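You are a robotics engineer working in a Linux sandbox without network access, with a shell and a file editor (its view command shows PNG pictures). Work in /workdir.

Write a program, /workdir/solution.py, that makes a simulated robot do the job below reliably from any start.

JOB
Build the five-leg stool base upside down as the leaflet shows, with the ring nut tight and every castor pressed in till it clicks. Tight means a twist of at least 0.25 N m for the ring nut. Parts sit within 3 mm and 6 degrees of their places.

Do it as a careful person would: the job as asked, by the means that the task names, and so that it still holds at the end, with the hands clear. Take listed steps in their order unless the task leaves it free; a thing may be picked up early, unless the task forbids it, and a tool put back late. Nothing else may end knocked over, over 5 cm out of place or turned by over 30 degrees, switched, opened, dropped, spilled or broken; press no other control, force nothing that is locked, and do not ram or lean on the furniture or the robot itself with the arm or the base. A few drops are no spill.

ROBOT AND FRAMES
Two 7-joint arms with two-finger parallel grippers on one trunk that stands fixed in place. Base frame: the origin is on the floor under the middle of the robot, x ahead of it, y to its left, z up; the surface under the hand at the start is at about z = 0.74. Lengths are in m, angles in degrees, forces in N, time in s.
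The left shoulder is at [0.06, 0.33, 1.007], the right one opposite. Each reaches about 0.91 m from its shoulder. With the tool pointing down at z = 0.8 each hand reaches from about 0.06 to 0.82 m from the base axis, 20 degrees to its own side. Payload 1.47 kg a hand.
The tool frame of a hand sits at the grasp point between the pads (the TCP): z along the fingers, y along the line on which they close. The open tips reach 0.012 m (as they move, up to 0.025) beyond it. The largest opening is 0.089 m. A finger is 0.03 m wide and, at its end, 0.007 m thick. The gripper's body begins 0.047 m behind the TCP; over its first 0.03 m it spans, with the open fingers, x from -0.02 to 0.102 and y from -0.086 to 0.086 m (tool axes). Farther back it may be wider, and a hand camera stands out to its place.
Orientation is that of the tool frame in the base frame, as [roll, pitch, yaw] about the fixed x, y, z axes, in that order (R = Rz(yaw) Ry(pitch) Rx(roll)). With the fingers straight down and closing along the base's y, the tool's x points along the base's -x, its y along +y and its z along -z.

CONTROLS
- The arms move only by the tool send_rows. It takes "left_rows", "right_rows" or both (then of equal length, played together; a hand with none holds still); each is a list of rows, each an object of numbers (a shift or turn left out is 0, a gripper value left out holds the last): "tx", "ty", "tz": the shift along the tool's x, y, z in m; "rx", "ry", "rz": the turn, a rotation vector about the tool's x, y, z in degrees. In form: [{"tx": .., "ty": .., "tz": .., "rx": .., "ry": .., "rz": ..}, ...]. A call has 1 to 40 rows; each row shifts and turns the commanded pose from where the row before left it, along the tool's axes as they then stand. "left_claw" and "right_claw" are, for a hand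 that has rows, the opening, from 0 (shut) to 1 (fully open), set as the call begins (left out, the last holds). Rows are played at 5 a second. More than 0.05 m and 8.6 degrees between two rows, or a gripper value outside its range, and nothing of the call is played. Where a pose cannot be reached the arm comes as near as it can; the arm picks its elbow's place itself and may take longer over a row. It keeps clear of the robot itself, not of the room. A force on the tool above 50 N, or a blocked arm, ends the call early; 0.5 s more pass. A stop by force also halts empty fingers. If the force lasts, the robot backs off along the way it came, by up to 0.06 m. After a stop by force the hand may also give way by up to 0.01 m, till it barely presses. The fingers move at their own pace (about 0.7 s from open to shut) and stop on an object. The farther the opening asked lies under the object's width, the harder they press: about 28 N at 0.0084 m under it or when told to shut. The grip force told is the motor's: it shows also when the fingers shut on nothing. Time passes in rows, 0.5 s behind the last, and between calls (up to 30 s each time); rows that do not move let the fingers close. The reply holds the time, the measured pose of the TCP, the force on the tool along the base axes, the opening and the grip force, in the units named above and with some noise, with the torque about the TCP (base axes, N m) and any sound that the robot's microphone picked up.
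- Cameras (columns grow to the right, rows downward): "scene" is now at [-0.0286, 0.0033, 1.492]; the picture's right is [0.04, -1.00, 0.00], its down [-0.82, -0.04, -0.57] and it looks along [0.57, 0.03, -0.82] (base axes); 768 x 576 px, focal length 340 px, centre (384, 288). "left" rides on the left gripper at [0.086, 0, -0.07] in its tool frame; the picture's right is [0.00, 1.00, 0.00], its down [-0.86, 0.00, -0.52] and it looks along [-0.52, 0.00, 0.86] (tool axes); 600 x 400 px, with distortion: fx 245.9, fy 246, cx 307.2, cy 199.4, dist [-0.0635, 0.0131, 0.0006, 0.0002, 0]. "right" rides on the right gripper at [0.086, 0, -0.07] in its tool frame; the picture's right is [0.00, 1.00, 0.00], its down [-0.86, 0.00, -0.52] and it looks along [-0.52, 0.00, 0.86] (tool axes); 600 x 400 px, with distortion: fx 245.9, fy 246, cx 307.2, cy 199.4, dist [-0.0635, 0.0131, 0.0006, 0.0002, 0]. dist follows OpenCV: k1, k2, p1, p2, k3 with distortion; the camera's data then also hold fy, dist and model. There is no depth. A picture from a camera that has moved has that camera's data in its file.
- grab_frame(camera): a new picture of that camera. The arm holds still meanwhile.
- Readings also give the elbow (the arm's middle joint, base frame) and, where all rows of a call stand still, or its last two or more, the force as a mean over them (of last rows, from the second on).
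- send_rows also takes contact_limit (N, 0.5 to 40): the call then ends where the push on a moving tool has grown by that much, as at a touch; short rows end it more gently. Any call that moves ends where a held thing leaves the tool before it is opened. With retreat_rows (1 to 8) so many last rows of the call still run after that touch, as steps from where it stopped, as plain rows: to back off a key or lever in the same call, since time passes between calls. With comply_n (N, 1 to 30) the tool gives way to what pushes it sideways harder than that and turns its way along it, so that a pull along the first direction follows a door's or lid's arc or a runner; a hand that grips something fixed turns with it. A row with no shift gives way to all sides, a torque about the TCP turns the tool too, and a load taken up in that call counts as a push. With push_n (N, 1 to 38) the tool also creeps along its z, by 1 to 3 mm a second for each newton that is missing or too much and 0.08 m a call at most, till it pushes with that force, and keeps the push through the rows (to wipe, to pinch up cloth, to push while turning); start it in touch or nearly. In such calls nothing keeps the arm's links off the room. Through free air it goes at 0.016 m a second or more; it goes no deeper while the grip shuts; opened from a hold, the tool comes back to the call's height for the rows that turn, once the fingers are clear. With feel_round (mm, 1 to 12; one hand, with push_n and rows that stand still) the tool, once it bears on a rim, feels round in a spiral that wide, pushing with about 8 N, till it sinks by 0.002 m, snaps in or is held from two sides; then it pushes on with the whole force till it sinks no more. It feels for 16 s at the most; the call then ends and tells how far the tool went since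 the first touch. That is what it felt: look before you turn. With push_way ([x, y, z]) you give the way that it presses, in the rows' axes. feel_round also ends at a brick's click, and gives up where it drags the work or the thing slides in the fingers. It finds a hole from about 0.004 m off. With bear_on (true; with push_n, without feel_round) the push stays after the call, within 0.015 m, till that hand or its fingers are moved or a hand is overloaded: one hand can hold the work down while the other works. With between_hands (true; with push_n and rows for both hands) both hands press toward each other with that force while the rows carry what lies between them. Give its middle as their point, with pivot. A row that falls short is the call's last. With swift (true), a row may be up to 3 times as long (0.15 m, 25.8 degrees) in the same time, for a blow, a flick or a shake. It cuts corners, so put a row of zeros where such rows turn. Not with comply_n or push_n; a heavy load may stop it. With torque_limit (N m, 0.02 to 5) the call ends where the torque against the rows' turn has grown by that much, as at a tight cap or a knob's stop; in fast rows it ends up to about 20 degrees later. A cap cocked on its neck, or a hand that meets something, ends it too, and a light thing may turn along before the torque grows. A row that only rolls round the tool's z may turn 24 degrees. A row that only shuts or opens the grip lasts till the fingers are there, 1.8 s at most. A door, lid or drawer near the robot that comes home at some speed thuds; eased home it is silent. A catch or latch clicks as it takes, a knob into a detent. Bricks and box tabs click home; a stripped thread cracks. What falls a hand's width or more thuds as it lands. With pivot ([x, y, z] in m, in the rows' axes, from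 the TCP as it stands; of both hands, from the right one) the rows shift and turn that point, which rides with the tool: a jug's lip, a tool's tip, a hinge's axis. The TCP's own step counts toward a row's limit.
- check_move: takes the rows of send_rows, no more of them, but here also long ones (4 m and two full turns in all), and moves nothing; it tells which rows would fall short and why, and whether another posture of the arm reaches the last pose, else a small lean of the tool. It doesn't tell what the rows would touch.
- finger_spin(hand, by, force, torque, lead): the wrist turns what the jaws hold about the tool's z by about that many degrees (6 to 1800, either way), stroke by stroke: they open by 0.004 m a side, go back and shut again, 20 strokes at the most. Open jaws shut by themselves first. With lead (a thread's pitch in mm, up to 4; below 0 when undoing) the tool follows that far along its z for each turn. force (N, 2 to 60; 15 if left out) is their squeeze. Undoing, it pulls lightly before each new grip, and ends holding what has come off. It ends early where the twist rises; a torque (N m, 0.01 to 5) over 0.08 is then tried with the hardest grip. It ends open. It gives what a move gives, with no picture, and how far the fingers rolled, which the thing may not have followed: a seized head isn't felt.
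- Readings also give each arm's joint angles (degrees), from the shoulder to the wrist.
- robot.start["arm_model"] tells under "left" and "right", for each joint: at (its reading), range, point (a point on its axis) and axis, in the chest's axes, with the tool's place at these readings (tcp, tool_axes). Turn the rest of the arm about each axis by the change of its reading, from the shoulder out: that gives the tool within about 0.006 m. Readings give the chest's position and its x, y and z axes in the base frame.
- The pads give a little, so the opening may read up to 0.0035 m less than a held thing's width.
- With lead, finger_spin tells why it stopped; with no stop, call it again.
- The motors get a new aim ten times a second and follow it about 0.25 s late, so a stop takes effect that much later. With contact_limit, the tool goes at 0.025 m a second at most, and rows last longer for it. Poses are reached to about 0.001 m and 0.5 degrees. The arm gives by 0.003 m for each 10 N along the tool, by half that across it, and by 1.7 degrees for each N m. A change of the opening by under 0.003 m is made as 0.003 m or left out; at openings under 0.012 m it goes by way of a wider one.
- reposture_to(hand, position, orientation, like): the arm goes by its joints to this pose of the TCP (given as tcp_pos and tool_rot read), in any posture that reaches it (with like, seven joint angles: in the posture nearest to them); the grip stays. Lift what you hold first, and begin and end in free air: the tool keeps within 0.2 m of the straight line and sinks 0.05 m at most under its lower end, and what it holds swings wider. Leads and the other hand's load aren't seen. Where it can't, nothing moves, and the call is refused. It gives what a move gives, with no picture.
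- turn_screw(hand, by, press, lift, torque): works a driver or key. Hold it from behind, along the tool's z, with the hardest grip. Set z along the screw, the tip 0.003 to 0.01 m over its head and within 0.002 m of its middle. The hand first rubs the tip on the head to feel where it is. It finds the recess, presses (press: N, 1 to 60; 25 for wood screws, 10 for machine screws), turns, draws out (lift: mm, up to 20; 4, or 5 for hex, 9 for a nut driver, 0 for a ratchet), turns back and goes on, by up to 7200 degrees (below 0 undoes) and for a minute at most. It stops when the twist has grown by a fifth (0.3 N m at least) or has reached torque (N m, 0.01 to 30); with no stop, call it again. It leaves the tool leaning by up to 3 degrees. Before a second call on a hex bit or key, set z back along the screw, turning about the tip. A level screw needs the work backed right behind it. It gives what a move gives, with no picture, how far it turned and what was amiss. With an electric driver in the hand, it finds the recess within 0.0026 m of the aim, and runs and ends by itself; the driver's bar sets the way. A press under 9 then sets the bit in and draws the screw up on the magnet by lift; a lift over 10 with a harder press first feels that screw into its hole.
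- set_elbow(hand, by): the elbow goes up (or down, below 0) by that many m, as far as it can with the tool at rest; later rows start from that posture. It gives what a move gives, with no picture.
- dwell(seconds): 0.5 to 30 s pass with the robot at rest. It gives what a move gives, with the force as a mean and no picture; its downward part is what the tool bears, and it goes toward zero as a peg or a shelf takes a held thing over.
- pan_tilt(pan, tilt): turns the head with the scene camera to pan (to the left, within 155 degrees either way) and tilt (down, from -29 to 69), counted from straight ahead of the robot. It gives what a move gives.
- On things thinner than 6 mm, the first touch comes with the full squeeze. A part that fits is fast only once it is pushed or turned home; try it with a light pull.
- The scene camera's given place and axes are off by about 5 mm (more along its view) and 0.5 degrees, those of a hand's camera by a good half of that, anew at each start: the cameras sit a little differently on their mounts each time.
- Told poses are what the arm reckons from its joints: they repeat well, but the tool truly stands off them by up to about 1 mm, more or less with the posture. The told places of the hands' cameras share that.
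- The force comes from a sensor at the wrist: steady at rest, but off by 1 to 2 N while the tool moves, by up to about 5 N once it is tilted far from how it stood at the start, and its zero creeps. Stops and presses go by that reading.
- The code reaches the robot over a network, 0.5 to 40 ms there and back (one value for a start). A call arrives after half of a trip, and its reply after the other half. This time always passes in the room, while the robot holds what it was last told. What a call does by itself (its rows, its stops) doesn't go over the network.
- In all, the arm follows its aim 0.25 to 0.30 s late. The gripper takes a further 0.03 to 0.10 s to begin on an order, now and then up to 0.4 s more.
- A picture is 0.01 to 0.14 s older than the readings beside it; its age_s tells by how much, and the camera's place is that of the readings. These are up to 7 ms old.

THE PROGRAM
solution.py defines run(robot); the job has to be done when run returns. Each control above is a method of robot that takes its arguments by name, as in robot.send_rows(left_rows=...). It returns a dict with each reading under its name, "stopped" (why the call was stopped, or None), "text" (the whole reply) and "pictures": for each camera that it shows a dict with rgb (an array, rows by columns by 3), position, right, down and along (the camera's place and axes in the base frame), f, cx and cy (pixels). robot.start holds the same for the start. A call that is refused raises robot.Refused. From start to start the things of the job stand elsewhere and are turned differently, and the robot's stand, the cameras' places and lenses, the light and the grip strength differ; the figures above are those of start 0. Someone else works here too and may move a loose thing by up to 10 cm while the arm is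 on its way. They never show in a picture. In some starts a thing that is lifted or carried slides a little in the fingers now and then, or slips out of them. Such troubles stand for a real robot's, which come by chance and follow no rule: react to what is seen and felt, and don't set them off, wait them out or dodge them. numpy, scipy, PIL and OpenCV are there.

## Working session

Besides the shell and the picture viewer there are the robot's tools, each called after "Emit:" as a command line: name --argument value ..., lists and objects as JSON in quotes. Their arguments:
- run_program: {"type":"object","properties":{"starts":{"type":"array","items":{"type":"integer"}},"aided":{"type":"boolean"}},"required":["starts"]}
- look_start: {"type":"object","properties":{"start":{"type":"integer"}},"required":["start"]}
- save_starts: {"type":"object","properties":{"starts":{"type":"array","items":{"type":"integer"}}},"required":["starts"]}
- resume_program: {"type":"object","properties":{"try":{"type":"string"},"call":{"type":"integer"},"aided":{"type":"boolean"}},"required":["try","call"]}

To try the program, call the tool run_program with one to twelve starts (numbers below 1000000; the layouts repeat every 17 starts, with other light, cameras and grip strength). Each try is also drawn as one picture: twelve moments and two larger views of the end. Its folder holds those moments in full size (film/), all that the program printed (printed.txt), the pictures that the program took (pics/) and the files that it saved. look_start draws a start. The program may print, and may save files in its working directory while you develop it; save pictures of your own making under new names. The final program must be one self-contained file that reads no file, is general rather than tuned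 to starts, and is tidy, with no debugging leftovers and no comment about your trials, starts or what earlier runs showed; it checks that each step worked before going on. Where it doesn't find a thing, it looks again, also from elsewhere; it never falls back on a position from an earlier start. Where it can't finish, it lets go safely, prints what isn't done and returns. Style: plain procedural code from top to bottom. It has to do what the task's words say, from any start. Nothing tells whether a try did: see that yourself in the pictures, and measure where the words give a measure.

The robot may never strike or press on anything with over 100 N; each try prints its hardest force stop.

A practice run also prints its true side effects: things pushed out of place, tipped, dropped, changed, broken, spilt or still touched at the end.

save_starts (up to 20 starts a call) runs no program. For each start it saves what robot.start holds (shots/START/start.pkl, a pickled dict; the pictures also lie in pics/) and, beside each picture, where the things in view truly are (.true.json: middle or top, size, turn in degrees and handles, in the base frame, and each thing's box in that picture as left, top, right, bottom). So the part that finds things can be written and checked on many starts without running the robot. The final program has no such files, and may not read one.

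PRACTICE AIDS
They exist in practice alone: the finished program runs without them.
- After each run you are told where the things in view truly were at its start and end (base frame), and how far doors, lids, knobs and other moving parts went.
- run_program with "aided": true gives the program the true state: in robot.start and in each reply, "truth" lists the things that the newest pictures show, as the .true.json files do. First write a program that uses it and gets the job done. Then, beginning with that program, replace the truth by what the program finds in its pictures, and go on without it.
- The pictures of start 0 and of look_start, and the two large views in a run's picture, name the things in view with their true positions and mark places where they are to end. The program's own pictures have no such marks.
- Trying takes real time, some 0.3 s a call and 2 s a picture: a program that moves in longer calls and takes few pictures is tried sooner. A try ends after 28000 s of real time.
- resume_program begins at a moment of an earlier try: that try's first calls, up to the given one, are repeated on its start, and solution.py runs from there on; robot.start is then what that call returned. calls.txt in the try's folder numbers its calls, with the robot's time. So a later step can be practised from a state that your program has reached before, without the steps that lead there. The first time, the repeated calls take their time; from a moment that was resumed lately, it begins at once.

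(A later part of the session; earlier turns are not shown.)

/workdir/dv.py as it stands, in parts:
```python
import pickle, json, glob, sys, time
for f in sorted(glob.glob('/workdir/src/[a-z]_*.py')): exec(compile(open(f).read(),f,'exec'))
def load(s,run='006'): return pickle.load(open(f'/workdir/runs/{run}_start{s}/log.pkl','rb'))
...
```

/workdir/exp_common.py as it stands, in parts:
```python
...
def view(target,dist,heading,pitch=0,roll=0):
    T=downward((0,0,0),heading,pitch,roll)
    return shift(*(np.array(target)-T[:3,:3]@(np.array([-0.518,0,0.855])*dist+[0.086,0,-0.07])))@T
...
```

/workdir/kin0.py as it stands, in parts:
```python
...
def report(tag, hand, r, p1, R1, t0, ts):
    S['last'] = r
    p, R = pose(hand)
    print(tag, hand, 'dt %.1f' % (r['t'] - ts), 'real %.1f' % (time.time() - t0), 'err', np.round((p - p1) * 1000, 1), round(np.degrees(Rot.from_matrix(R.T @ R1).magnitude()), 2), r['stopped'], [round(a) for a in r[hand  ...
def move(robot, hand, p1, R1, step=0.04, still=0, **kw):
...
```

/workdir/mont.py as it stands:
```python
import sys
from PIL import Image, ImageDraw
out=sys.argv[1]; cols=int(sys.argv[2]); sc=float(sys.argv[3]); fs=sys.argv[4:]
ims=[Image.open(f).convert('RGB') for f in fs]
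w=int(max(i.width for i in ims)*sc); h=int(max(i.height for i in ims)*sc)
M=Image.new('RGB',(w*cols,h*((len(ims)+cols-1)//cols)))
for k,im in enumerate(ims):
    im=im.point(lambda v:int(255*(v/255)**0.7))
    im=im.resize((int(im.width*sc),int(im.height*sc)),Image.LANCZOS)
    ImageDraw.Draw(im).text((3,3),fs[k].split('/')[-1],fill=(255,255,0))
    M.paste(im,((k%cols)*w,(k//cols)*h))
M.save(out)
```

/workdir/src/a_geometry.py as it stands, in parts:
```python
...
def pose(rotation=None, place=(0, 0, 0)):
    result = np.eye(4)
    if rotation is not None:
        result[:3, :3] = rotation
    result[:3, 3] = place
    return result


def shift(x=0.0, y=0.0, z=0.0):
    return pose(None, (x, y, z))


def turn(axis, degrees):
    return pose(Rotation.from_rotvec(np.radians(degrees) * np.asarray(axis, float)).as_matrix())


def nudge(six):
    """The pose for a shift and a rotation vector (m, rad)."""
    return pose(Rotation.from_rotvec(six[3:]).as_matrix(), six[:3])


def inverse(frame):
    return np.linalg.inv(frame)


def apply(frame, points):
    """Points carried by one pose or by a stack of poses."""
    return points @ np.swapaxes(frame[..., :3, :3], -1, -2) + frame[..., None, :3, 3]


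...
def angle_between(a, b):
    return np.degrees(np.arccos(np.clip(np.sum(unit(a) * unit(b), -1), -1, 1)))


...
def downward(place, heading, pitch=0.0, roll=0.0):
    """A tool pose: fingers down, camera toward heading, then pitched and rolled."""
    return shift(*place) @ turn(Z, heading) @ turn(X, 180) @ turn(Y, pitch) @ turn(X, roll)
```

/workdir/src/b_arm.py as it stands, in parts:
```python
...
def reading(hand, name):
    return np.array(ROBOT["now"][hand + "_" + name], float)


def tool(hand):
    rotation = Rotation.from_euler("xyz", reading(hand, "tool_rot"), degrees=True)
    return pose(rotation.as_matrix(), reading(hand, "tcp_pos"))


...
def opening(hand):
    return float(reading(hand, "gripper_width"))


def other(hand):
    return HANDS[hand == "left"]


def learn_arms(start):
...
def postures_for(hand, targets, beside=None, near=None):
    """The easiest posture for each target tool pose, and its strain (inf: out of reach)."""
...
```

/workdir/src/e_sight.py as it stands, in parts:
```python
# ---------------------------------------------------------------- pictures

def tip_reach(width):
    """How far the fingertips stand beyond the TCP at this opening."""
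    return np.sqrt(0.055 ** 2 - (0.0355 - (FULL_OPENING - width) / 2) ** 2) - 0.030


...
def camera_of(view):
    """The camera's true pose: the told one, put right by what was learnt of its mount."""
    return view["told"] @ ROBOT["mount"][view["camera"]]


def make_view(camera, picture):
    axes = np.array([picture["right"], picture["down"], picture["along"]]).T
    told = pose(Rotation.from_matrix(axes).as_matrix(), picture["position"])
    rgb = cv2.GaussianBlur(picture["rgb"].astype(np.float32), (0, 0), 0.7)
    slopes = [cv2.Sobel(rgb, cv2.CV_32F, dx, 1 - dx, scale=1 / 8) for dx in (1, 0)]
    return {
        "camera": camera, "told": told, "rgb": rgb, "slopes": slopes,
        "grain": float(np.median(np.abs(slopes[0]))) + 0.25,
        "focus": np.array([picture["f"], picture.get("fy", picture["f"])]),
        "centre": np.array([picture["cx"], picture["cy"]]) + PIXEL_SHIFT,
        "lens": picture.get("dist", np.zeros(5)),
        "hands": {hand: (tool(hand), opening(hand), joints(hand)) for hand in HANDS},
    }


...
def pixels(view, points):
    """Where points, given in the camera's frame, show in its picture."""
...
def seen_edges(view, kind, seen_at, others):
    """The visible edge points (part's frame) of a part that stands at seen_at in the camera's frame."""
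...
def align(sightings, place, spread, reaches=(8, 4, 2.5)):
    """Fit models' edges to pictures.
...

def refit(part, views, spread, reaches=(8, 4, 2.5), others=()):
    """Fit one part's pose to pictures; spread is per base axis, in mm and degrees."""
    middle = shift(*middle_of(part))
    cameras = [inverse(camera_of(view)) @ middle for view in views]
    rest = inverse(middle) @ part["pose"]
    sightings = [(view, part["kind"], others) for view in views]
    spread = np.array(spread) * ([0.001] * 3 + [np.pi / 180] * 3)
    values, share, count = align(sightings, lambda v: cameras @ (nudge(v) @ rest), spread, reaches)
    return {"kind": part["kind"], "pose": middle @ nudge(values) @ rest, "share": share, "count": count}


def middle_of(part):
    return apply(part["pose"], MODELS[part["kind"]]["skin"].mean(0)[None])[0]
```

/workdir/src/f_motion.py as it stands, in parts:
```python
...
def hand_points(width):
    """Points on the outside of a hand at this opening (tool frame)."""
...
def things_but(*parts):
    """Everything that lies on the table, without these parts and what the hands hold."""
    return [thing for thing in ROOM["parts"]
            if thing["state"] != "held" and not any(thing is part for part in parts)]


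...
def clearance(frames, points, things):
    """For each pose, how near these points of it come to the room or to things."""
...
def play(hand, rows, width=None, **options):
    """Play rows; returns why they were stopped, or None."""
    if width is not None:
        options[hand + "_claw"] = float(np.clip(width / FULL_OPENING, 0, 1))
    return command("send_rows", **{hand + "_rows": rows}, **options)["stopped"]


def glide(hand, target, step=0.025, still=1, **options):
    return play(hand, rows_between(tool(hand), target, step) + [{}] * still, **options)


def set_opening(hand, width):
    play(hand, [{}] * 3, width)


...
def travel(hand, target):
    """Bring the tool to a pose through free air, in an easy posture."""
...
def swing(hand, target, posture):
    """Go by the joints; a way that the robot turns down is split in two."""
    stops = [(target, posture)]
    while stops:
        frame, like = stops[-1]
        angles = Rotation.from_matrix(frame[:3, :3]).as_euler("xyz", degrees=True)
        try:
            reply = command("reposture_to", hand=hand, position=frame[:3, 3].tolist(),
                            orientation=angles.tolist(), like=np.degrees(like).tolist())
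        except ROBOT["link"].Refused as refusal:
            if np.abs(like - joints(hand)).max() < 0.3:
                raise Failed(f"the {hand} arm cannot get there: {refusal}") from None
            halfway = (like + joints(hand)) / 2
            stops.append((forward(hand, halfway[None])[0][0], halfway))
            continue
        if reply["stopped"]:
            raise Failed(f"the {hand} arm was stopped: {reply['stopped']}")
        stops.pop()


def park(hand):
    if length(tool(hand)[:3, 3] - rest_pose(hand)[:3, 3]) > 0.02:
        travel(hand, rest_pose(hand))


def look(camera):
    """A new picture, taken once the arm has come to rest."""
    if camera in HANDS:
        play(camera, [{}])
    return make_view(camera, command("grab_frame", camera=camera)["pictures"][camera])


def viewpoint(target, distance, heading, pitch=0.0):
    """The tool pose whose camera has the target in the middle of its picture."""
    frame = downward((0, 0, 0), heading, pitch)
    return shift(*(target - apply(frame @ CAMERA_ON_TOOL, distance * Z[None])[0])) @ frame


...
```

```bash
cd /workdir && python - <<'E'
s=open('src/e_sight.py').read()
a=s.index('def refit'); b=s.index('def middle_of')
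s=s[:a]+'''def refit(part, views, spread, reaches=(8, 4, 2.5), others=(), axes=None):
    """One part's pose fitted to pictures; spread is in mm and degrees, along axes or the base's."""
    middle = pose(axes, middle_of(part))
    cameras = [inverse(camera_of(view)) @ middle for view in views]
    rest = inverse(middle) @ part["pose"]
    sightings = [(view, part["kind"], others) for view in views]
    spread = np.array(spread) * ([0.001] * 3 + [np.pi / 180] * 3)
    values, share, count = align(sightings, lambda v: cameras @ (nudge(v) @ rest), spread, reaches)
    return {"kind": part["kind"], "pose": middle @ nudge(values) @ rest, "share": share, "count": count}


'''+s[b:]
open('src/e_sight.py','w').write(s)
E
cat > src/g_grasps.py <<'E'
# ---------------------------------------------------------------- choosing grasps

ROUND = range(0, 360, 15)


def pinch(frame, width, depth, cost, aside=0.0, fits=True):
    """A grasp whose pads close on the origin of frame, with the tips depth beyond it.

    With fits the part can be fitted from this grasp; without, only be carried and set down.
    """
    return {"pose": frame @ shift(aside, 0, depth - tip_reach(width)), "width": width, "cost": cost, "fits": fits}


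def leg_grasps():
    grasps = []
    for x in (0.072, 0.1, 0.13, 0.16):
        width, top = 0.0375 - 0.06 * x, 0.0488 - 0.121 * x
        for heading in (180, 0):
            for pitch in (-15, 0, 15, 30, 45):
                fits = x < 0.08 and heading == 180 and 0 <= pitch <= 30
                frame = downward((x, 0, top - (0.012 if x < 0.11 else 0.008)), heading, pitch)
                grasps.append(pinch(frame, width, 0.011, (abs(x - 0.085) / 0.06) ** 2, fits=fits))
    return grasps


def insert_grasps():
    grasps = [pinch(downward((0, 0, 0.0283), heading, pitch), 0.0232, 0.007, abs(pitch) / 60)
              for heading in ROUND for pitch in (-15, 0, 15, 30)]
    return grasps + [pinch(downward((0, 0, 0.0283), heading, pitch), 0.0232, 0.005, 1.5, aside)
                     for heading in ROUND for pitch in (-55, -45, -35, 45, 60, 70, 80) for aside in (-0.007, 0.007)]


def castor_grasps():
    grasps = []
    for heading in (180, 0):
        for pitch in range(-105, 106, 15):
            frame = downward((0.014, 0, 0.059), heading, pitch)
            grasps.append(pinch(frame, 0.047, 0.012, abs(pitch) / 60 + (1.0 if heading == 0 else 0.0)))
            frame = downward((0.0175, 0, 0.059), heading + 90, pitch)
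            grasps.append(pinch(frame, 0.0545, 0.012, 1.5 + abs(pitch) / 60))
    return grasps


GRASPS = {
    "hub": [pinch(downward((0, 0, 0.064), heading, pitch), 0.0385, 0.011, abs(pitch) / 60)
            for heading in ROUND for pitch in (0, 15, 30)],
    "leg": leg_grasps(),
    "plate": [pinch(downward((0, 0, 0.012), heading, pitch), 0.052, 0.0058 - pitch / 4000, pitch / 20)
              for heading in ROUND for pitch in (0, 10, 20)],
    "nut": [pinch(downward((0, 0, 0.01), heading, pitch), 0.055, 0.0062 - pitch / 4000, pitch / 20)
            for heading in ROUND for pitch in (0, 10, 20)],
    "insert": insert_grasps(),
    "castor": castor_grasps(),
}


def effort(hand, tools, width, things):
    """How hard it is for a hand, a little wider than width, to come to each tool pose."""
    _, first, back = np.unique(tools.reshape(-1, 16).round(4) + 0.0, axis=0, return_index=True, return_inverse=True)
    tools = tools.reshape(-1, 4, 4)[first]
    lean = angle_between(tools[:, :3, 2], -Z)
    cost = np.where(lean < 82, (lean / 45) ** 2, np.inf)
    points = hand_points(width + 0.008)
    for backed, need in ((0.0, 0.001), (0.025, 0.003), (0.05, 0.005)):
        live = np.isfinite(cost)
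        if live.any():
            gap = clearance(tools[live] @ shift(z=-backed), points, things)
            cost[live] += np.where(gap > need, (np.maximum(0, need + 0.006 - gap) / 0.005) ** 2, np.inf)
    live = np.isfinite(cost)
    if live.any():
        cost[live] += postures_for(hand, tools[live])[1]
    return cost[back.ravel()]


def efforts(hand, frames, grasps, things):
    """The effort of holding a part at each of these poses (rows) with each grasp (columns)."""
    result = np.full((len(frames), len(grasps)), np.inf)
    widths = np.array([grasp["width"] for grasp in grasps])
    poses = np.array([grasp["pose"] for grasp in grasps])
    for width in np.unique(widths):
        tools = frames[:, None] @ poses[widths == width]
        result[:, widths == width] = effort(hand, tools, width, things).reshape(len(frames), -1)
    return result


def spun(frame):
    """A pose and the ones that it becomes when turned about its own z."""
    return np.array([frame @ turn(Z, angle) for angle in ROUND])


def plan_carry(part, goals, hands, limit):
    """The easiest (effort, hand, grasp) that takes a part straight to one of the goals."""
    best, things = (np.inf, None, None), things_but(part)
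    for most in (0.6, 9):
        grasps = [grasp for grasp in GRASPS[part["kind"]] if grasp["fits"] and grasp["cost"] < most]
        for hand in hands:
            cost = efforts(hand, part["pose"][None], grasps, things)[0] + [grasp["cost"] for grasp in grasps]
            live = np.flatnonzero(np.isfinite(cost))
            if len(live):
                total = cost[live] + efforts(hand, goals, [grasps[k] for k in live], things).min(0)
                if total.min() < best[0]:
                    best = (total.min(), hand, grasps[live[total.argmin()]])
            if best[0] < limit:
                return best
    return best
E
cat > dev_common.py <<'E'
import pickle, json, glob, sys, time, os, traceback
for f in sorted(glob.glob('/workdir/src/[a-z]_*.py')): exec(compile(open(f).read(),f,'exec'))
DEV={'calls':0,'pics':0,'log':open('dev.txt','w',1)}
def dlog(*a): print(f"[{DEV['calls']} t{ROBOT['now']['t']:.0f}]",*a,file=DEV['log'])
def r1(x,k=1000): return np.round(np.asarray(x)*k,1).tolist()
def six(T): return r1(T[:3,3])+r1(Rotation.from_matrix(T[:3,:3]).as_rotvec(degrees=True),1)
_command=command
def command(name,**a):
    DEV['calls']+=1; t0=ROBOT['now']['t']; r=_command(name,**a)
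    if name=='grab_frame':
        DEV['pic']=r['pictures'][a['camera']]; DEV['truth']=r.get('truth'); return r
    h=a.get('hand') or ('left' if 'left_rows' in a else 'right')
    extra={k:v for k,v in a.items() if not k.endswith('rows') and k not in('hand','like','position','orientation')}
    if r.get('stopped') or name not in('send_rows','reposture_to') or any(k in a for k in('contact_limit','push_n','comply_n')) or 'sound' in r or 'heard' in r['text']:
        txt=' | '.join(l for l in r['text'].split('\n') if not l.startswith(('left_','right_','t:','chest','head')))
        dlog('   ',name,h,extra,'F',r1(reading(h,'contact_force'),1),'w',r1(opening(h)),'z',r1(tool(h)[2,3]),txt[:400])
    return r
_make_view=make_view
def make_view(camera,picture):
    v=_make_view(camera,picture); v['pic']=picture; v['call']=DEV['calls']; return v
def gam(rgb,g=0.7): return (255*(rgb[:,:,::-1]/255.)**g).astype(np.uint8)
def shot(view,parts,name='',s=1.5):
    im=cv2.resize(gam(view['pic']['rgb']),None,fx=s,fy=s,interpolation=cv2.INTER_CUBIC); cam=camera_of(view)
    for k,part in enumerate(parts):
        T=inverse(cam)@part['pose']; pts,_,_=seen_edges(view,part['kind'],T,[p for p in parts if p is not part])
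        for u in (pixels(view,apply(T,pts))+.5)*s-.5: cv2.circle(im,(int(u[0]*8),int(u[1]*8)),6,((0,0,255),(0,255,0),(255,0,0))[min(k,2)],-1,cv2.LINE_AA,3)
    cv2.putText(im,f"{view['call']} {name}",(5,20),0,.7,(0,255,255),2); cv2.imwrite(f"o{view['call']:04d}{name}.jpg",im)
def checkpoint(name):
    pickle.dump((DEV['calls'],ROOM,{k:ROBOT[k] for k in('arm','mount','held')}),open(f'ck_{name}.pkl','wb')); dlog('CHECKPOINT',name)
def restore(robot,path):
    n,room,rob=pickle.load(open(path,'rb')); DEV['calls']=n; ROOM.update(room); ROBOT.update(rob); ROBOT['link']=robot; ROBOT['now']=robot.start
E
sed -n 1,12p runs/006_start9/calls.txt | cut -c1-200; grep -A17 -E "start (1|6|10|15)$" v/truth.txt | cut -c1-110
```

```text
1 1.2 s send_rows
2 4.8 s reposture_to
3 4.8 s grab_frame
4 6.4 s reposture_to
5 6.4 s grab_frame
6 8.6 s reposture_to
7 8.7 s grab_frame
8 11.0 s reposture_to
9 11.1 s grab_frame
10 13.5 s reposture_to
11 13.5 s grab_frame
12 13.7 s grab_frame
start 1
   base leg [0.305, 0.474, 0.775] [0.215, 0.036, 0.046] 64.0 0 [0.752, 0.797] 
   base leg [0.403, 0.516, 0.775] [0.215, 0.036, 0.046] 85.0 0 [0.752, 0.797] 
   base leg [0.453, 0.433, 0.775] [0.215, 0.036, 0.046] 89.0 0 [0.752, 0.797] 
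   base leg [0.569, 0.471, 0.775] [0.215, 0.036, 0.046] -81.0 0 [0.752, 0.797] 
   base leg [0.654, 0.496, 0.775] [0.215, 0.036, 0.046] 85.0 0 [0.752, 0.797] 
   grey castor [0.311, -0.428, 0.796] [0.055, 0.048, 0.083] 0.0 3 [0.753, 0.839] 
   grey castor [0.395, -0.428, 0.796] [0.055, 0.048, 0.083] 0.0 3 [0.753, 0.839] 
   grey castor [0.479, -0.428, 0.796] [0.055, 0.048, 0.083] 0.0 3 [0.753, 0.839] 
   locking plate [0.565, -0.272, 0.768] [0.114, 0.114, 0.016] -90.0 0 [0.76, 0.776] 
   ring nut [0.35, -0.162, 0.749] [0.055, 0.055, 0.018] 53.0 0 [0.74, 0.758] 
   slotted hub [0.469, 0.121, 0.777] [0.124, 0.124, 0.075] 106.0 0 [0.74, 0.815] 
   socket insert [0.307, -0.358, 0.767] [0.023, 0.023, 0.031] -90.0 0 [0.752, 0.783] 
   socket insert [0.365, -0.361, 0.767] [0.023, 0.023, 0.031] 93.0 0 [0.752, 0.783] 
   socket insert [0.454, -0.363, 0.767] [0.023, 0.023, 0.031] 111.0 0 [0.752, 0.783] 
   socket insert [0.547, -0.371, 0.767] [0.023, 0.023, 0.031] -68.0 0 [0.752, 0.783] 
   socket insert [0.695, -0.19, 0.755] [0.023, 0.023, 0.031] -134.0 0 [0.74, 0.771] 
start 2
--
start 6
   base leg [0.482, 0.354, 0.763] [0.215, 0.036, 0.046] 148.0 0 [0.74, 0.785] 
   base leg [0.501, 0.555, 0.775] [0.215, 0.036, 0.046] 90.0 0 [0.752, 0.797] 
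   base leg [0.585, 0.555, 0.775] [0.215, 0.036, 0.046] 90.0 0 [0.752, 0.797] 
   base leg [0.669, 0.555, 0.775] [0.215, 0.036, 0.046] 90.0 0 [0.752, 0.797] 
   base leg [0.819, 0.435, 0.763] [0.215, 0.036, 0.046] 63.0 0 [0.74, 0.785] 
   grey castor [0.421, -0.378, 0.796] [0.055, 0.048, 0.083] 0.0 3 [0.753, 0.839] 
   grey castor [0.505, -0.378, 0.796] [0.055, 0.048, 0.083] 0.0 3 [0.753, 0.839] 
   grey castor [0.589, -0.378, 0.796] [0.055, 0.048, 0.083] 0.0 3 [0.753, 0.839] 
   locking plate [0.675, -0.222, 0.768] [0.114, 0.114, 0.016] -90.0 0 [0.76, 0.776] 
   ring nut [0.458, -0.208, 0.761] [0.055, 0.055, 0.018] 1.0 0 [0.752, 0.77] 
   slotted hub [0.641, 0.149, 0.777] [0.124, 0.124, 0.075] 55.0 0 [0.74, 0.815] 
   socket insert [0.417, -0.308, 0.767] [0.023, 0.023, 0.031] -90.0 0 [0.752, 0.783] 
   socket insert [0.501, -0.308, 0.767] [0.023, 0.023, 0.031] -90.0 0 [0.752, 0.783] 
   socket insert [0.55, -0.328, 0.767] [0.023, 0.023, 0.031] -90.0 0 [0.752, 0.783] 
   socket insert [0.631, -0.325, 0.767] [0.023, 0.023, 0.031] 20.0 0 [0.752, 0.783] 
   socket insert [0.767, -0.274, 0.767] [0.023, 0.023, 0.031] 135.0 0 [0.752, 0.783] 
start 7
--
start 10
   base leg [0.264, 0.391, 0.775] [0.215, 0.036, 0.046] 97.0 0 [0.752, 0.797] 
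   base leg [0.335, 0.425, 0.775] [0.215, 0.036, 0.046] 90.0 0 [0.752, 0.797] 
   base leg [0.442, 0.307, 0.772] [0.215, 0.036, 0.046] 105.0 7 [0.737, 0.807] 
   base leg [0.556, 0.461, 0.775] [0.215, 0.036, 0.046] 93.0 0 [0.752, 0.797] 
   base leg [0.745, 0.411, 0.763] [0.215, 0.036, 0.046] 101.0 0 [0.74, 0.785] 
   grey castor [0.321, -0.478, 0.796] [0.055, 0.048, 0.083] 0.0 3 [0.753, 0.839] 
   grey castor [0.405, -0.478, 0.796] [0.055, 0.048, 0.083] 0.0 3 [0.753, 0.839] 
   grey castor [0.489, -0.478, 0.796] [0.055, 0.048, 0.083] 0.0 3 [0.753, 0.839] 
   locking plate [0.575, -0.322, 0.768] [0.114, 0.114, 0.016] -90.0 0 [0.76, 0.776] 
   ring nut [0.469, -0.162, 0.749] [0.055, 0.055, 0.018] 164.0 0 [0.74, 0.758] 
   slotted hub [0.55, 0.064, 0.777] [0.124, 0.124, 0.075] 37.0 0 [0.74, 0.815] 
   socket insert [0.317, -0.408, 0.767] [0.023, 0.023, 0.031] -90.0 0 [0.752, 0.783] 
   socket insert [0.436, -0.419, 0.767] [0.023, 0.023, 0.031] -18.0 0 [0.752, 0.783] 
   socket insert [0.485, -0.408, 0.767] [0.023, 0.023, 0.031] -90.0 0 [0.752, 0.783] 
   socket insert [0.71, -0.294, 0.755] [0.023, 0.023, 0.031] 90.0 0 [0.74, 0.771] 
   socket insert [0.72, -0.19, 0.755] [0.023, 0.023, 0.031] -41.0 0 [0.74, 0.771] 
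start 11
--
start 15
   base leg [0.461, 0.482, 0.775] [0.215, 0.036, 0.046] 76.0 0 [0.752, 0.797] 
   base leg [0.534, 0.431, 0.775] [0.215, 0.036, 0.046] 89.0 0 [0.752, 0.797] 
   base leg [0.618, 0.431, 0.775] [0.215, 0.036, 0.046] 89.0 0 [0.752, 0.797] 
   base leg [0.702, 0.43, 0.775] [0.215, 0.036, 0.046] 89.0 0 [0.752, 0.797] 
   base leg [0.786, 0.429, 0.775] [0.215, 0.036, 0.046] 89.0 0 [0.752, 0.797] 
   grey castor [0.471, -0.428, 0.796] [0.055, 0.048, 0.083] 0.0 3 [0.753, 0.839] 
   grey castor [0.555, -0.428, 0.796] [0.055, 0.048, 0.083] 0.0 3 [0.753, 0.839] 
   grey castor [0.639, -0.428, 0.796] [0.055, 0.048, 0.083] 0.0 3 [0.753, 0.839] 
   locking plate [0.725, -0.272, 0.768] [0.114, 0.114, 0.016] -90.0 0 [0.76, 0.776] 
   ring nut [0.64, -0.166, 0.749] [0.055, 0.055, 0.018] 15.0 0 [0.74, 0.758] 
   slotted hub [0.607, 0.085, 0.777] [0.124, 0.124, 0.075] -157.0 0 [0.74, 0.815] 
   socket insert [0.467, -0.358, 0.767] [0.023, 0.023, 0.031] -90.0 0 [0.752, 0.783] 
   socket insert [0.507, -0.364, 0.767] [0.023, 0.023, 0.031] -35.0 0 [0.752, 0.783] 
   socket insert [0.551, -0.358, 0.767] [0.023, 0.023, 0.031] -90.0 0 [0.752, 0.783] 
   socket insert [0.672, -0.373, 0.767] [0.023, 0.023, 0.031] -41.0 0 [0.752, 0.783] 
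   socket insert [0.814, -0.22, 0.767] [0.023, 0.023, 0.031] -50.0 0 [0.752, 0.783] 
start 16
```

```bash
cd /workdir && cat > src/h_handling.py <<'E'
# ---------------------------------------------------------------- taking and holding parts

def see(part, views, spread=(2, 2, 1, 1, 1, 2)):
    """Put a part's pose right from fresh pictures; returns how well they bear it out."""
    fit = refit(part, views, spread, (12, 6, 3, 2.5), things_but(part) + list(ROBOT["held"].values()))
    part["pose"] = fit["pose"]
    return fit["share"]


def see_held(hand, view):
    part, frame = ROBOT["held"][hand], tool(hand)
    part["pose"] = frame @ part["in_hand"]
    fit = refit(part, [view], (2, 1, 1.5, 1.5, 3, 1.5), (12, 6, 3, 2.5), axes=frame[:3, :3])
    part["pose"] = fit["pose"]
    part["in_hand"] = inverse(frame) @ fit["pose"]
    return fit["share"]
E
cat > exp1.py <<'E'
exec(open('/workdir/dev_common.py').read())
def seed(robot):
    ROBOT['link']=robot; ROBOT['now']=robot.start; learn_arms(robot.start); ROBOT['mount']={c:np.eye(4) for c in('left','right','scene')}
    ROOM.update(front=0.23,wall=-0.555,back=0.72)
    for t in robot.start['truth']:
        c=t['centre']; k=t['name'].split()[-1]; z=t['foot_top_z'][0]
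        T={'leg':shift(*c[:2],z)@turn(Z,t['yaw'])@shift(-.1075),'hub':shift(*c[:2],z)@turn(Z,t['yaw']+18),'castor':shift(*c)@turn(Z,t['yaw'])@turn(Y,3)@shift(-.0172,0,-.0413)}.get(k,shift(*c[:2],z))
        ROOM['parts'].append(dict(kind=k,pose=T,state='loose'))
        if k=='plate': ROOM['parts'].append(dict(kind='tray',pose=shift(c[0]-.09,c[1]-.069,.74),state='fixed'))
def parts(k,state=None): return [p for p in ROOM['parts'] if p['kind']==k and state in(None,p['state'])]
def calib(hand):
    hub=parts('hub')[0]; V=[]; h0=-40 if hand=='left' else 45
    for h,p in ((h0,31),(h0-80,5),(h0+80,5),(h0+140,15)):
        try: travel(hand,viewpoint(hub['pose'][:3,3]+[0,0,.046],0.22,h,p))
        except Failed as e: dlog(e); continue
        V.append(look(hand)); dlog('cam',six(inverse(CAMERA_ON_TOOL)@inverse(tool(hand))@V[-1]['told']))
    base=[inverse(camera_of(v)) for v in V]
    x,sh,n=align([(v,'hub',()) for v in V],lambda x:[inverse(nudge(x[6:]))@b@hub['pose']@nudge(x[:6]) for b in base],[.005,.005,.0005,.002,.002,.05]+[.003]*3+[.005]*3,(10,5,2.5,2.5))
    ROBOT['mount'][hand]=nudge(x[6:]); hub['pose']=hub['pose']@nudge(x[:6]); dlog('mount',hand,r1(x),sh)
def take(part,goals,hands):
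    t0=time.process_time(); cost,hand,g=plan_carry(part,goals,hands,2.5); dlog('plan',part['kind'],hand,round(cost,2),six(g['pose']),'cpu %.1f'%(time.process_time()-t0))
    park(other(hand)); set_opening(hand,g['width']+0.02)
    travel(hand,part['pose']@g['pose']@shift(z=-0.075)); v=look(hand); old=part['pose']; sh=see(part,[v]); dlog('seen',round(sh,2),six(inverse(old)@part['pose'])); shot(v,[part],part['kind'])
    glide(hand,part['pose']@g['pose']@shift(z=-0.05)); glide(hand,part['pose']@g['pose'],contact_limit=6); dlog('miss',six(inverse(part['pose']@g['pose'])@tool(hand)))
    play(hand,[{}]*3,0); dlog('closed',r1(opening(hand)),reading(hand,'finger_force'),reading(hand,'contact_force'))
    part['in_hand']=inverse(g['pose']); part['state']='held'; ROBOT['held'][hand]=part
    glide(hand,shift(z=0.07)@tool(hand),still=3); dlog('lifted',r1(opening(hand)),reading(hand,'contact_force'),reading(hand,'wrist_torque'))
    v=look(hand); sh=see_held(hand,v); dlog('held',round(sh,2),six(part['in_hand']@g['pose'])); shot(v,[part],'held')
    return hand,g
def above(hand,g,base,seats,heights):
    part=ROBOT['held'][hand]
    c=effort(hand,(base['pose']@seats)@inverse(part['in_hand']),g['width'],things_but(base)); seat=seats[c.argmin()]; dlog('goal cost',c.min())
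    travel(hand,shift(z=heights[0])@base['pose']@seat@inverse(part['in_hand']))
    for h in heights[1:]:
        v=look(hand); a=part['in_hand']; b=base['pose']; s1=see_held(hand,v); s2=see(base,[v]); shot(v,[part,base],'over')
        dlog('over %.2f %.2f'%(s1,s2),'hand',six(inverse(a)@part['in_hand']),'base',six(inverse(b)@base['pose']),'off',six(inverse(base['pose']@seat)@part['pose']))
        T=shift(z=h)@base['pose']@seat@inverse(part['in_hand']); glide(hand,T); dlog('  miss',six(inverse(T)@tool(hand)))
    return seat
def left_to_go(hand,base,seat): return six(inverse(base['pose']@seat)@tool(hand)@ROBOT['held'][hand]['in_hand'])
def let_go(hand,g,state='built'):
    part=ROBOT['held'].pop(hand); part['pose']=tool(hand)@part['in_hand']; part['state']=state
    set_opening(hand,g['width']+0.016); glide(hand,tool(hand)@shift(z=-0.07)); v=look(hand); old=part['pose']; sh=see(part,[v]); dlog('left',round(sh,2),six(inverse(old)@part['pose']),six(part['pose'])); shot(v,[part],'left')
def run(robot):
    seed(robot); park('right'); calib('left'); park('left'); calib('right'); park('right')
    hub=parts('hub')[0]; site=shift(0.44,0.08,0.74); hand,g=take(hub,np.array([site@turn(Z,72*k) for k in range(5)]),('left',))
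    G=np.array([site@turn(Z,72*k) for k in range(5)]); goal=G[effort(hand,G@inverse(hub['in_hand']),g['width'],things_but()).argmin()]
    travel(hand,shift(z=0.05)@goal@inverse(hub['in_hand'])); glide(hand,shift(z=0.008)@goal@inverse(hub['in_hand'])); glide(hand,shift(z=-0.004)@goal@inverse(hub['in_hand']),step=0.003,contact_limit=6); let_go(hand,g)
    checkpoint('hub'); free=list(range(5))
    for n,leg in enumerate(sorted(parts('leg'),key=lambda p:middle_of(p)[1])):
        k=free.pop(0); seats=np.array([turn(Z,72*k)@shift(0.035)])
        hand,g=take(leg,hub['pose']@seats,('left',)); seat=above(hand,g,hub,seats,[0.07,0.043,0.043,0.043])
        glide(hand,shift(z=-0.046)@tool(hand),step=0.005,contact_limit=8,**({'comply_n':3} if n%2 else {})); dlog('to go',left_to_go(hand,hub,seat)); let_go(hand,g)
    checkpoint('legs')
E
cat > solution.py <<'E'
exec(open('/workdir/exp1.py').read())
E
```

```text
(no output)
```

Emit:
run_program --starts '[1]' --aided true

```text
start 1: the program ran to its end; ended at 212 s after 174 calls; force stops 0; side effects: none; picture: runs/007_start1/film.png
truly, at the start (base frame, m): slotted hub middle [0.469, 0.121, 0.777], turned 106.0 degrees; locking plate middle [0.565, -0.272, 0.768], turned -90.0 degrees; base leg middle [0.305, 0.474, 0.775], turned 64.0 degrees; socket insert middle [0.307, -0.358, 0.767], turned -90.0 degrees; base leg middle [0.403, 0.516, 0.775], turned 85.0 degrees; socket insert middle [0.365, -0.361, 0.767], turned 93.0 degrees; base leg middle [0.453, 0.433, 0.775], turned 89.0 degrees; socket insert middle [0.454, -0.363, 0.767], turned 111.0 degrees; base leg middle [0.569, 0.471, 0.775], turned -81.0 degrees; socket insert middle [0.547, -0.371, 0.767], turned -68.0 degrees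; base leg middle [0.654, 0.496, 0.775], turned 85.0 degrees; socket insert middle [0.695, -0.19, 0.755], turned -134.0 degrees; ring nut middle [0.35, -0.162, 0.749], turned 53.0 degrees; grey castor middle [0.311, -0.428, 0.796], turned 0.0 degrees; grey castor middle [0.395, -0.428, 0.796], turned 0.0 degrees; grey castor middle [0.479, -0.428, 0.796], turned 0.0 degrees
truly, at the end (base frame, m): slotted hub middle [0.44, 0.08, 0.777], turned 54.0 degrees; locking plate middle [0.565, -0.272, 0.768], turned -90.0 degrees; base leg middle [0.326, -0.003, 0.763], turned -144.0 degrees; socket insert middle [0.307, -0.358, 0.767], turned -90.0 degrees; base leg middle [0.583, 0.08, 0.763], turned 0.0 degrees; socket insert middle [0.365, -0.361, 0.767], turned 93.0 degrees; base leg middle [0.485, 0.214, 0.763], turned 72.0 degrees; socket insert middle [0.454, -0.363, 0.767], turned 111.0 degrees; base leg middle [0.326, 0.164, 0.763], turned 144.0 degrees; socket insert middle [0.547, -0.371, 0.767], turned -68.0 degrees; base leg middle [0.484, -0.056, 0.763], turned -72.0 degrees; socket insert middle [0.695, -0.19, 0.755], turned -134.0 degrees; ring nut middle [0.35, -0.162, 0.749], turned 53.0 degrees; grey castor middle [0.311, -0.428, 0.796], turned 0.0 degrees; grey castor middle [0.395, -0.428, 0.796], turned 0.0 degrees; grey castor middle [0.479, -0.428, 0.796], turned 0.0 degrees
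```

```bash
cd /workdir && cut -c1-260 runs/007_start1/dev.txt
```

```text
[4 t7] cam [0.8, -0.5, -0.2, -0.0, 0.0, 0.0]
[7 t10] cam [-0.5, -0.4, -0.2, -0.0, 0.1, -0.0]
[10 t14] cam [0.6, 0.7, 0.1, 0.0, -0.1, 0.0]
[13 t17] cam [-0.6, 0.3, -0.1, 0.0, 0.0, 0.0]
[13 t17] mount left [-0.3, 0.4, 0.2, -0.1, -0.6, 3.6, 0.1, 0.5, -2.1, 2.7, 2.7, 1.5] 0.6479652726839777
[17 t24] cam [-0.3, -1.2, -0.3, -0.1, -0.1, -0.0]
[20 t27] cam [-0.9, 0.2, -0.3, -0.1, -0.0, -0.0]
[23 t32] cam [1.0, -0.1, -0.6, 0.0, -0.1, -0.0]
[26 t35] cam [0.8, 0.3, -0.2, 0.0, -0.0, -0.0]
[26 t35] mount right [1.0, -0.6, 0.2, 1.3, -1.1, 4.7, 0.5, 1.4, 4.9, 0.6, 3.8, -1.1] 0.6376471002641917
[27 t38] plan hub left 0.0 [0.0, -0.0, 77.0, 90.0, -155.9, -0.0] cpu 0.7
[31 t43] seen 0.69 [-1.1, 0.7, -0.5, 0.2, -0.0, -0.3]
[33 t48]     send_rows left {'contact_limit': 6} F [0.0, 0.1, 0.1] w 58.8 z 816.7 left joints allow a turn about the tool's z of: [250.0, -150.0]
[33 t48] miss [0.2, -0.2, 0.2, -0.1, -0.0, 0.2]
[34 t49] closed 38.0 27.6 [-0.2  0.3  0.3]
[35 t51] lifted 38.0 [ -0.1   0.3 -11. ] [-0.04 -0.02  0.  ]
[37 t52] held 0.69 [-0.7, 0.8, -1.5, -0.1, 1.2, -0.4]
[40 t56]     send_rows left {'contact_limit': 6} F [0.3, 0.1, -9.8] w 38.0 z 817.0 left joints allow a turn about the tool's z of: [170.0, -230.0] | stopped in row 5 (left hand): the force on the tool changed by as much as was asked; the commanded pose now lie
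[44 t60] left 0.71 [0.1, -0.8, -1.5, -0.2, 0.1, -0.2] [440.4, 79.6, 740.0, 0.1, 0.1, 71.7]
[44 t60] CHECKPOINT hub
[44 t60] plan leg left 0.05 [72.0, -0.0, 41.6, 0.0, 180.0, 0.0] cpu 0.0
[48 t64] seen 0.72 [-0.6, 0.3, -0.2, -0.2, -0.2, -0.3]
[50 t68]     send_rows left {'contact_limit': 6} F [-0.3, 0.4, 0.1] w 54.8 z 792.8 left joints allow a turn about the tool's z of: [70.0, -280.0]
[50 t68] miss [-0.3, 0.2, 0.8, -0.1, 0.2, 0.1]
[51 t69] closed 34.4 27.5 [-0.8  0.   2.7]
[52 t71] lifted 34.4 [ 0.2  0.  -1.5] [-0.04  0.02  0.  ]
[54 t72] held 0.58 [-0.5, 0.4, -0.8, -0.1, -0.4, 0.2]
[54 t72] goal cost 0.0001272756114335269
[57 t74] over 0.59 0.71 hand [0.2, -0.3, -0.6, -0.1, -0.2, 0.1] base [-0.9, 0.7, 0.2, 0.0, 0.0, 0.0] off [1.0, -0.8, 69.0, 0.0, -0.3, 0.1]
[58 t75]   miss [0.2, 0.7, 0.0, -0.0, -0.3, -0.1]
[60 t76] over 0.62 0.65 hand [0.1, -0.2, 0.5, 0.0, 0.1, 0.0] base [0.2, -0.2, 0.5, 0.0, -0.2, 0.0] off [0.1, 0.5, 42.9, 0.0, 0.0, 0.0]
[61 t77]   miss [-0.1, 0.4, 0.2, -0.0, 0.0, -0.0]
[63 t78] over 0.62 0.64 hand [0.0, 0.0, 0.0, -0.0, -0.0, -0.0] base [0.0, -0.0, 0.1, 0.0, -0.0, 0.0] off [0.1, 0.5, 42.8, 0.0, -0.0, 0.0]
[64 t79]   miss [-0.4, -0.8, 0.0, 0.2, 0.5, -0.0]
[65 t82]     send_rows left {'contact_limit': 8} F [-0.7, 0.2, 0.8] w 34.4 z 781.9 left joints allow a turn about the tool's z of: [90.0, -310.0] | stopped in row 11 (left hand): the force on the tool changed by as much as was asked; the commanded pose now lie
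[65 t82] to go [-0.1, -1.0, 0.5, -0.3, 0.3, -0.1]
[69 t86] left 0.73 [-1.6, 0.0, 0.8, -0.1, 0.4, 0.0] [451.1, 110.4, 742.2, -0.5, 0.4, 71.7]
[69 t86] plan leg left 0.2 [72.0, -0.0, 41.6, 0.0, 180.0, 0.0] cpu 0.0
[73 t92] seen 0.73 [-1.1, 0.5, 0.1, 0.1, 0.1, -0.3]
[75 t96]     send_rows left {'contact_limit': 6} F [0.1, 0.1, 0.1] w 53.2 z 794.0 left joints allow a turn about the tool's z of: [290.0, -130.0]
[75 t96] miss [0.7, 0.4, -0.4, 0.1, -0.1, -0.3]
[76 t97] closed 34.4 28.3 [-0.2  0.4  0.4]
[77 t99] lifted 34.4 [ 0.  -0.2 -1.6] [0.07 0.02 0.  ]
[79 t99] held 0.62 [-1.6, -0.4, -0.9, -0.1, -0.4, 0.3]
[79 t99] goal cost 0.15226162133646953
[83 t104] over 0.59 0.75 hand [-0.5, 0.6, 0.0, -0.2, 0.3, 0.1] base [0.1, -1.1, -0.2, -0.1, 0.1, -0.1] off [1.1, 0.9, 70.3, -0.1, 0.3, 0.3]
[84 t105]   miss [-0.1, 0.4, 0.0, 0.1, 0.2, 0.2]
[86 t106] over 0.62 0.70 hand [-0.1, 0.2, 0.1, 0.0, -0.0, -0.0] base [0.1, 0.2, 0.1, 0.1, -0.0, 0.0] off [-0.3, 0.9, 43.4, -0.1, 0.3, -0.2]
[87 t107]   miss [0.2, -0.0, 0.7, 0.1, -0.2, -0.3]
[89 t108] over 0.62 0.70 hand [-0.2, -0.1, 0.1, -0.0, -0.1, -0.0] base [-0.1, -0.4, 0.3, -0.0, -0.0, 0.0] off [0.1, -0.5, 42.7, -0.1, -0.2, 0.2]
[90 t109]   miss [0.1, -0.2, 0.5, 0.1, -0.2, 0.3]
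[91 t111]     send_rows left {'contact_limit': 8, 'comply_n': 3} F [-1.3, 1.0, 0.6] w 34.4 z 781.9 left joints allow a turn about the tool's z of: [170.0, -170.0] | stopped in row 11 (left hand): the force on the tool changed by as much as was asked; the comma
[91 t111] to go [-0.2, 0.1, -0.3, -0.1, -0.1, -0.3]
[95 t115] left 0.74 [-1.1, 0.5, 2.0, -0.3, 0.9, -0.2] [413.5, 98.1, 742.7, -0.9, -0.3, 143.3]
[95 t115] plan leg left 1.02 [75.5, -0.0, 41.1, -0.0, -165.0, -0.0] cpu 0.0
[99 t120] seen 0.71 [-1.1, 0.3, 0.4, -0.0, 0.1, -0.2]
[101 t124]     send_rows left {'contact_limit': 6} F [-0.2, 0.2, 0.1] w 53.2 z 793.5 left joints allow a turn about the tool's z of: [70.0, -330.0]
[101 t124] miss [-0.3, -0.2, -0.2, 0.0, 0.2, 0.3]
[102 t126] closed 34.4 27.4 [0.4 0.6 0.3]
[103 t127] lifted 34.4 [ 0.3  0.3 -1.2] [-0.07  0.07 -0.02]
[105 t128] held 0.72 [-0.3, 0.2, -1.3, 0.1, 0.6, 0.0]
[105 t128] goal cost 0.13550385386316408
[109 t136] over 0.74 0.73 hand [1.1, 0.0, -0.5, -0.1, -0.4, 0.0] base [1.1, 0.4, -0.5, 0.1, -0.1, -0.0] off [1.8, 0.6, 69.8, -0.2, -0.4, 0.1]
[110 t137]   miss [-0.3, -0.4, -0.2, -0.2, 0.1, -0.1]
[112 t138] over 0.74 0.69 hand [-0.0, 0.0, -0.3, -0.1, -0.1, 0.0] base [-0.1, 0.1, 0.0, 0.1, 0.1, 0.1] off [0.3, -0.3, 43.1, 0.1, 0.1, 0.0]
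[113 t138]   miss [-0.3, -0.2, 0.1, -0.1, 0.1, -0.1]
[115 t139] over 0.74 0.69 hand [0.1, 0.1, -0.0, -0.0, 0.0, -0.0] base [-0.0, -0.0, -0.1, -0.0, -0.0, -0.0] off [0.3, -0.4, 43.0, 0.1, 0.2, 0.1]
[116 t140]   miss [0.7, 0.5, 0.4, 0.1, -0.2, -0.1]
[117 t143]     send_rows left {'contact_limit': 8} F [-0.4, 0.0, 0.3] w 34.4 z 781.7 left joints allow a turn about the tool's z of: [310.0, -70.0] | stopped in row 11 (left hand): the force on the tool changed by as much as was asked; the commanded pose now l
[117 t143] to go [-0.7, 0.3, 0.5, -0.1, -0.2, -0.0]
[121 t147] left 0.68 [-0.6, 0.8, 2.1, 0.2, 1.3, -0.2] [414.2, 59.3, 743.2, 1.1, 0.6, -144.5]
[121 t147] plan leg left 0.43 [72.0, -0.0, 41.6, 0.0, 180.0, 0.0] cpu 0.0
[126 t154] seen 0.71 [-1.1, -0.4, 0.1, -0.2, -0.0, 0.1]
[128 t158]     send_rows left {'contact_limit': 6} F [0.1, 0.2, 0.2] w 53.2 z 793.4 left joints allow a turn about the tool's z of: [100.0, -310.0]
[128 t158] miss [-0.4, -0.4, 0.3, -0.2, -0.4, 0.4]
[129 t160] closed 34.0 27.6 [ 0.7 -0.3  0.2]
[130 t162] lifted 34.0 [-0.1  0.3 -1. ] [-0.08  0.    0.  ]
[132 t162] held 0.61 [-0.1, 0.4, -1.2, 0.1, -0.1, -0.4]
[132 t162] goal cost 0.15429890447873812
[137 t171] over 0.57 0.70 hand [0.8, -0.2, 0.2, 0.4, 0.0, -0.0] base [0.7, 0.6, 0.2, -0.1, 0.0, -0.0] off [1.1, -0.6, 69.6, 0.1, -0.0, 0.1]
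[138 t172]   miss [-0.1, 0.8, -0.2, -0.2, -0.0, -0.1]
[140 t173] over 0.55 0.61 hand [0.1, -0.2, 0.2, -0.1, 0.3, -0.0] base [-0.3, -0.2, 0.3, -0.0, -0.0, 0.0] off [-0.2, 0.4, 43.3, 0.0, 0.3, 0.1]
[141 t174]   miss [-0.6, -0.5, 0.0, -0.0, 0.3, -0.1]
[143 t175] over 0.54 0.62 hand [-0.2, 0.1, -0.1, -0.0, -0.2, 0.0] base [0.3, -0.0, 0.0, 0.0, 0.0, 0.0] off [0.2, -0.8, 43.0, -0.1, 0.1, 0.1]
[144 t176]   miss [0.5, 0.3, 0.1, 0.1, 0.2, 0.4]
[145 t179]     send_rows left {'contact_limit': 8, 'comply_n': 3} F [0.3, -0.1, 0.2] w 34.0 z 781.5 left joints allow a turn about the tool's z of: [360.0, -60.0] | stopped in row 11 (left hand): the force on the tool changed by as much as was asked; the comma
[145 t179] to go [0.8, 0.6, 0.3, 0.2, -0.2, -0.3]
[149 t182] left 0.69 [-0.4, 0.2, 0.7, 0.0, 0.6, -0.0] [452.3, 47.1, 741.9, 0.5, 0.4, -72.7]
[149 t182] plan leg left 0.35 [72.0, -0.0, 41.6, 0.0, 180.0, 0.0] cpu 0.0
[153 t190] seen 0.71 [-0.3, -0.2, -0.1, -0.2, -0.1, 0.1]
[155 t194]     send_rows left {'contact_limit': 6} F [-0.1, 0.2, 0.4] w 53.2 z 793.5 left joints allow a turn about the tool's z of: [50.0, -290.0]
[155 t194] miss [-0.2, 0.3, 0.1, -0.2, -0.2, 0.0]
[156 t196] closed 34.4 27.9 [-0.1  0.   0.8]
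[157 t198] lifted 34.4 [ 0.   0.2 -1.3] [-0.06  0.01  0.  ]
[159 t198] held 0.62 [-0.2, 0.3, -1.1, -0.1, -0.2, 0.2]
[159 t198] goal cost 0.2838013740521424
[162 t201] over 0.57 0.72 hand [0.6, -1.4, -0.1, -0.0, -0.0, 0.0] base [-1.2, 1.1, -0.4, 0.2, 0.1, 0.1] off [1.6, -0.4, 71.0, 0.1, -0.1, -0.0]
[163 t202]   miss [0.0, -0.5, 1.0, -0.1, -0.1, 0.0]
[165 t203] over 0.61 0.71 hand [-0.2, 0.4, 0.2, -0.1, 0.1, -0.0] base [0.3, -0.1, 0.3, -0.1, -0.0, -0.0] off [-0.4, -0.0, 42.1, 0.0, 0.1, -0.1]
[166 t204]   miss [0.4, -0.1, -0.1, -0.0, 0.1, 0.1]
[168 t205] over 0.59 0.70 hand [0.2, -0.1, 0.3, 0.0, 0.1, -0.0] base [-0.1, -0.2, -0.1, 0.0, 0.0, -0.0] off [-0.5, 0.1, 43.4, 0.1, 0.2, -0.1]
[169 t206]   miss [0.4, 0.7, -0.1, 0.4, -0.3, 0.1]
[170 t208]     send_rows left {'contact_limit': 8} F [-1.2, 1.3, 5.4] w 34.4 z 781.5 left joints allow a turn about the tool's z of: [60.0, -360.0]
[170 t208] to go [1.1, 0.1, 0.3, -0.1, -0.4, -0.1]
[174 t212] left 0.74 [-1.3, 0.3, 1.5, -0.3, 1.0, -0.1] [474.4, 80.1, 742.5, -0.4, 0.8, -0.5]
[174 t212] CHECKPOINT legs
```

```bash
cd /workdir && ls runs/007_start1/*.jpg | head -20 | tr '\n' ' '; python mont.py v/a.png 2 1 runs/007_start1/o0108over.jpg runs/007_start1/o0112over.jpg runs/007_start1/o0121left.jpg runs/007_start1/o0168over.jpg 2>&1 | tail -1; ls runs/007_start1/o01*
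```

```text
runs/007_start1/o0031hub.jpg runs/007_start1/o0037held.jpg runs/007_start1/o0044left.jpg runs/007_start1/o0048leg.jpg runs/007_start1/o0054held.jpg runs/007_start1/o0057over.jpg runs/007_start1/o0060over.jpg runs/007_start1/o0063over.jpg runs/007_start1/o0069left.jpg runs/007_start1/o0073leg.jpg runs/007_start1/o0079held.jpg runs/007_start1/o0083over.jpg runs/007_start1/o0086over.jpg runs/007_start1/o0089over.jpg runs/007_start1/o0095left.jpg runs/007_start1/o0099leg.jpg runs/007_start1/o0105held.jpg runs/007_start1/o0109over.jpg runs/007_start1/o0112over.jpg runs/007_start1/o0115over.jpg FileNotFoundError: [Errno 2] No such file or directory: 'runs/007_start1/o0108over.jpg'
runs/007_start1/o0105held.jpg
runs/007_start1/o0109over.jpg
runs/007_start1/o0112over.jpg
runs/007_start1/o0115over.jpg
runs/007_start1/o0121left.jpg
runs/007_start1/o0126leg.jpg
runs/007_start1/o0132held.jpg
runs/007_start1/o0137over.jpg
runs/007_start1/o0140over.jpg
runs/007_start1/o0143over.jpg
runs/007_start1/o0149left.jpg
runs/007_start1/o0153leg.jpg
runs/007_start1/o0159held.jpg
runs/007_start1/o0162over.jpg
runs/007_start1/o0165over.jpg
runs/007_start1/o0168over.jpg
runs/007_start1/o0174left.jpg
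```

```bash
cd /workdir && python mont.py v/a.png 2 0.9 runs/007_start1/o0099leg.jpg runs/007_start1/o0112over.jpg runs/007_start1/o0168over.jpg runs/007_start1/o0174left.jpg
```

```text
(no output)
```

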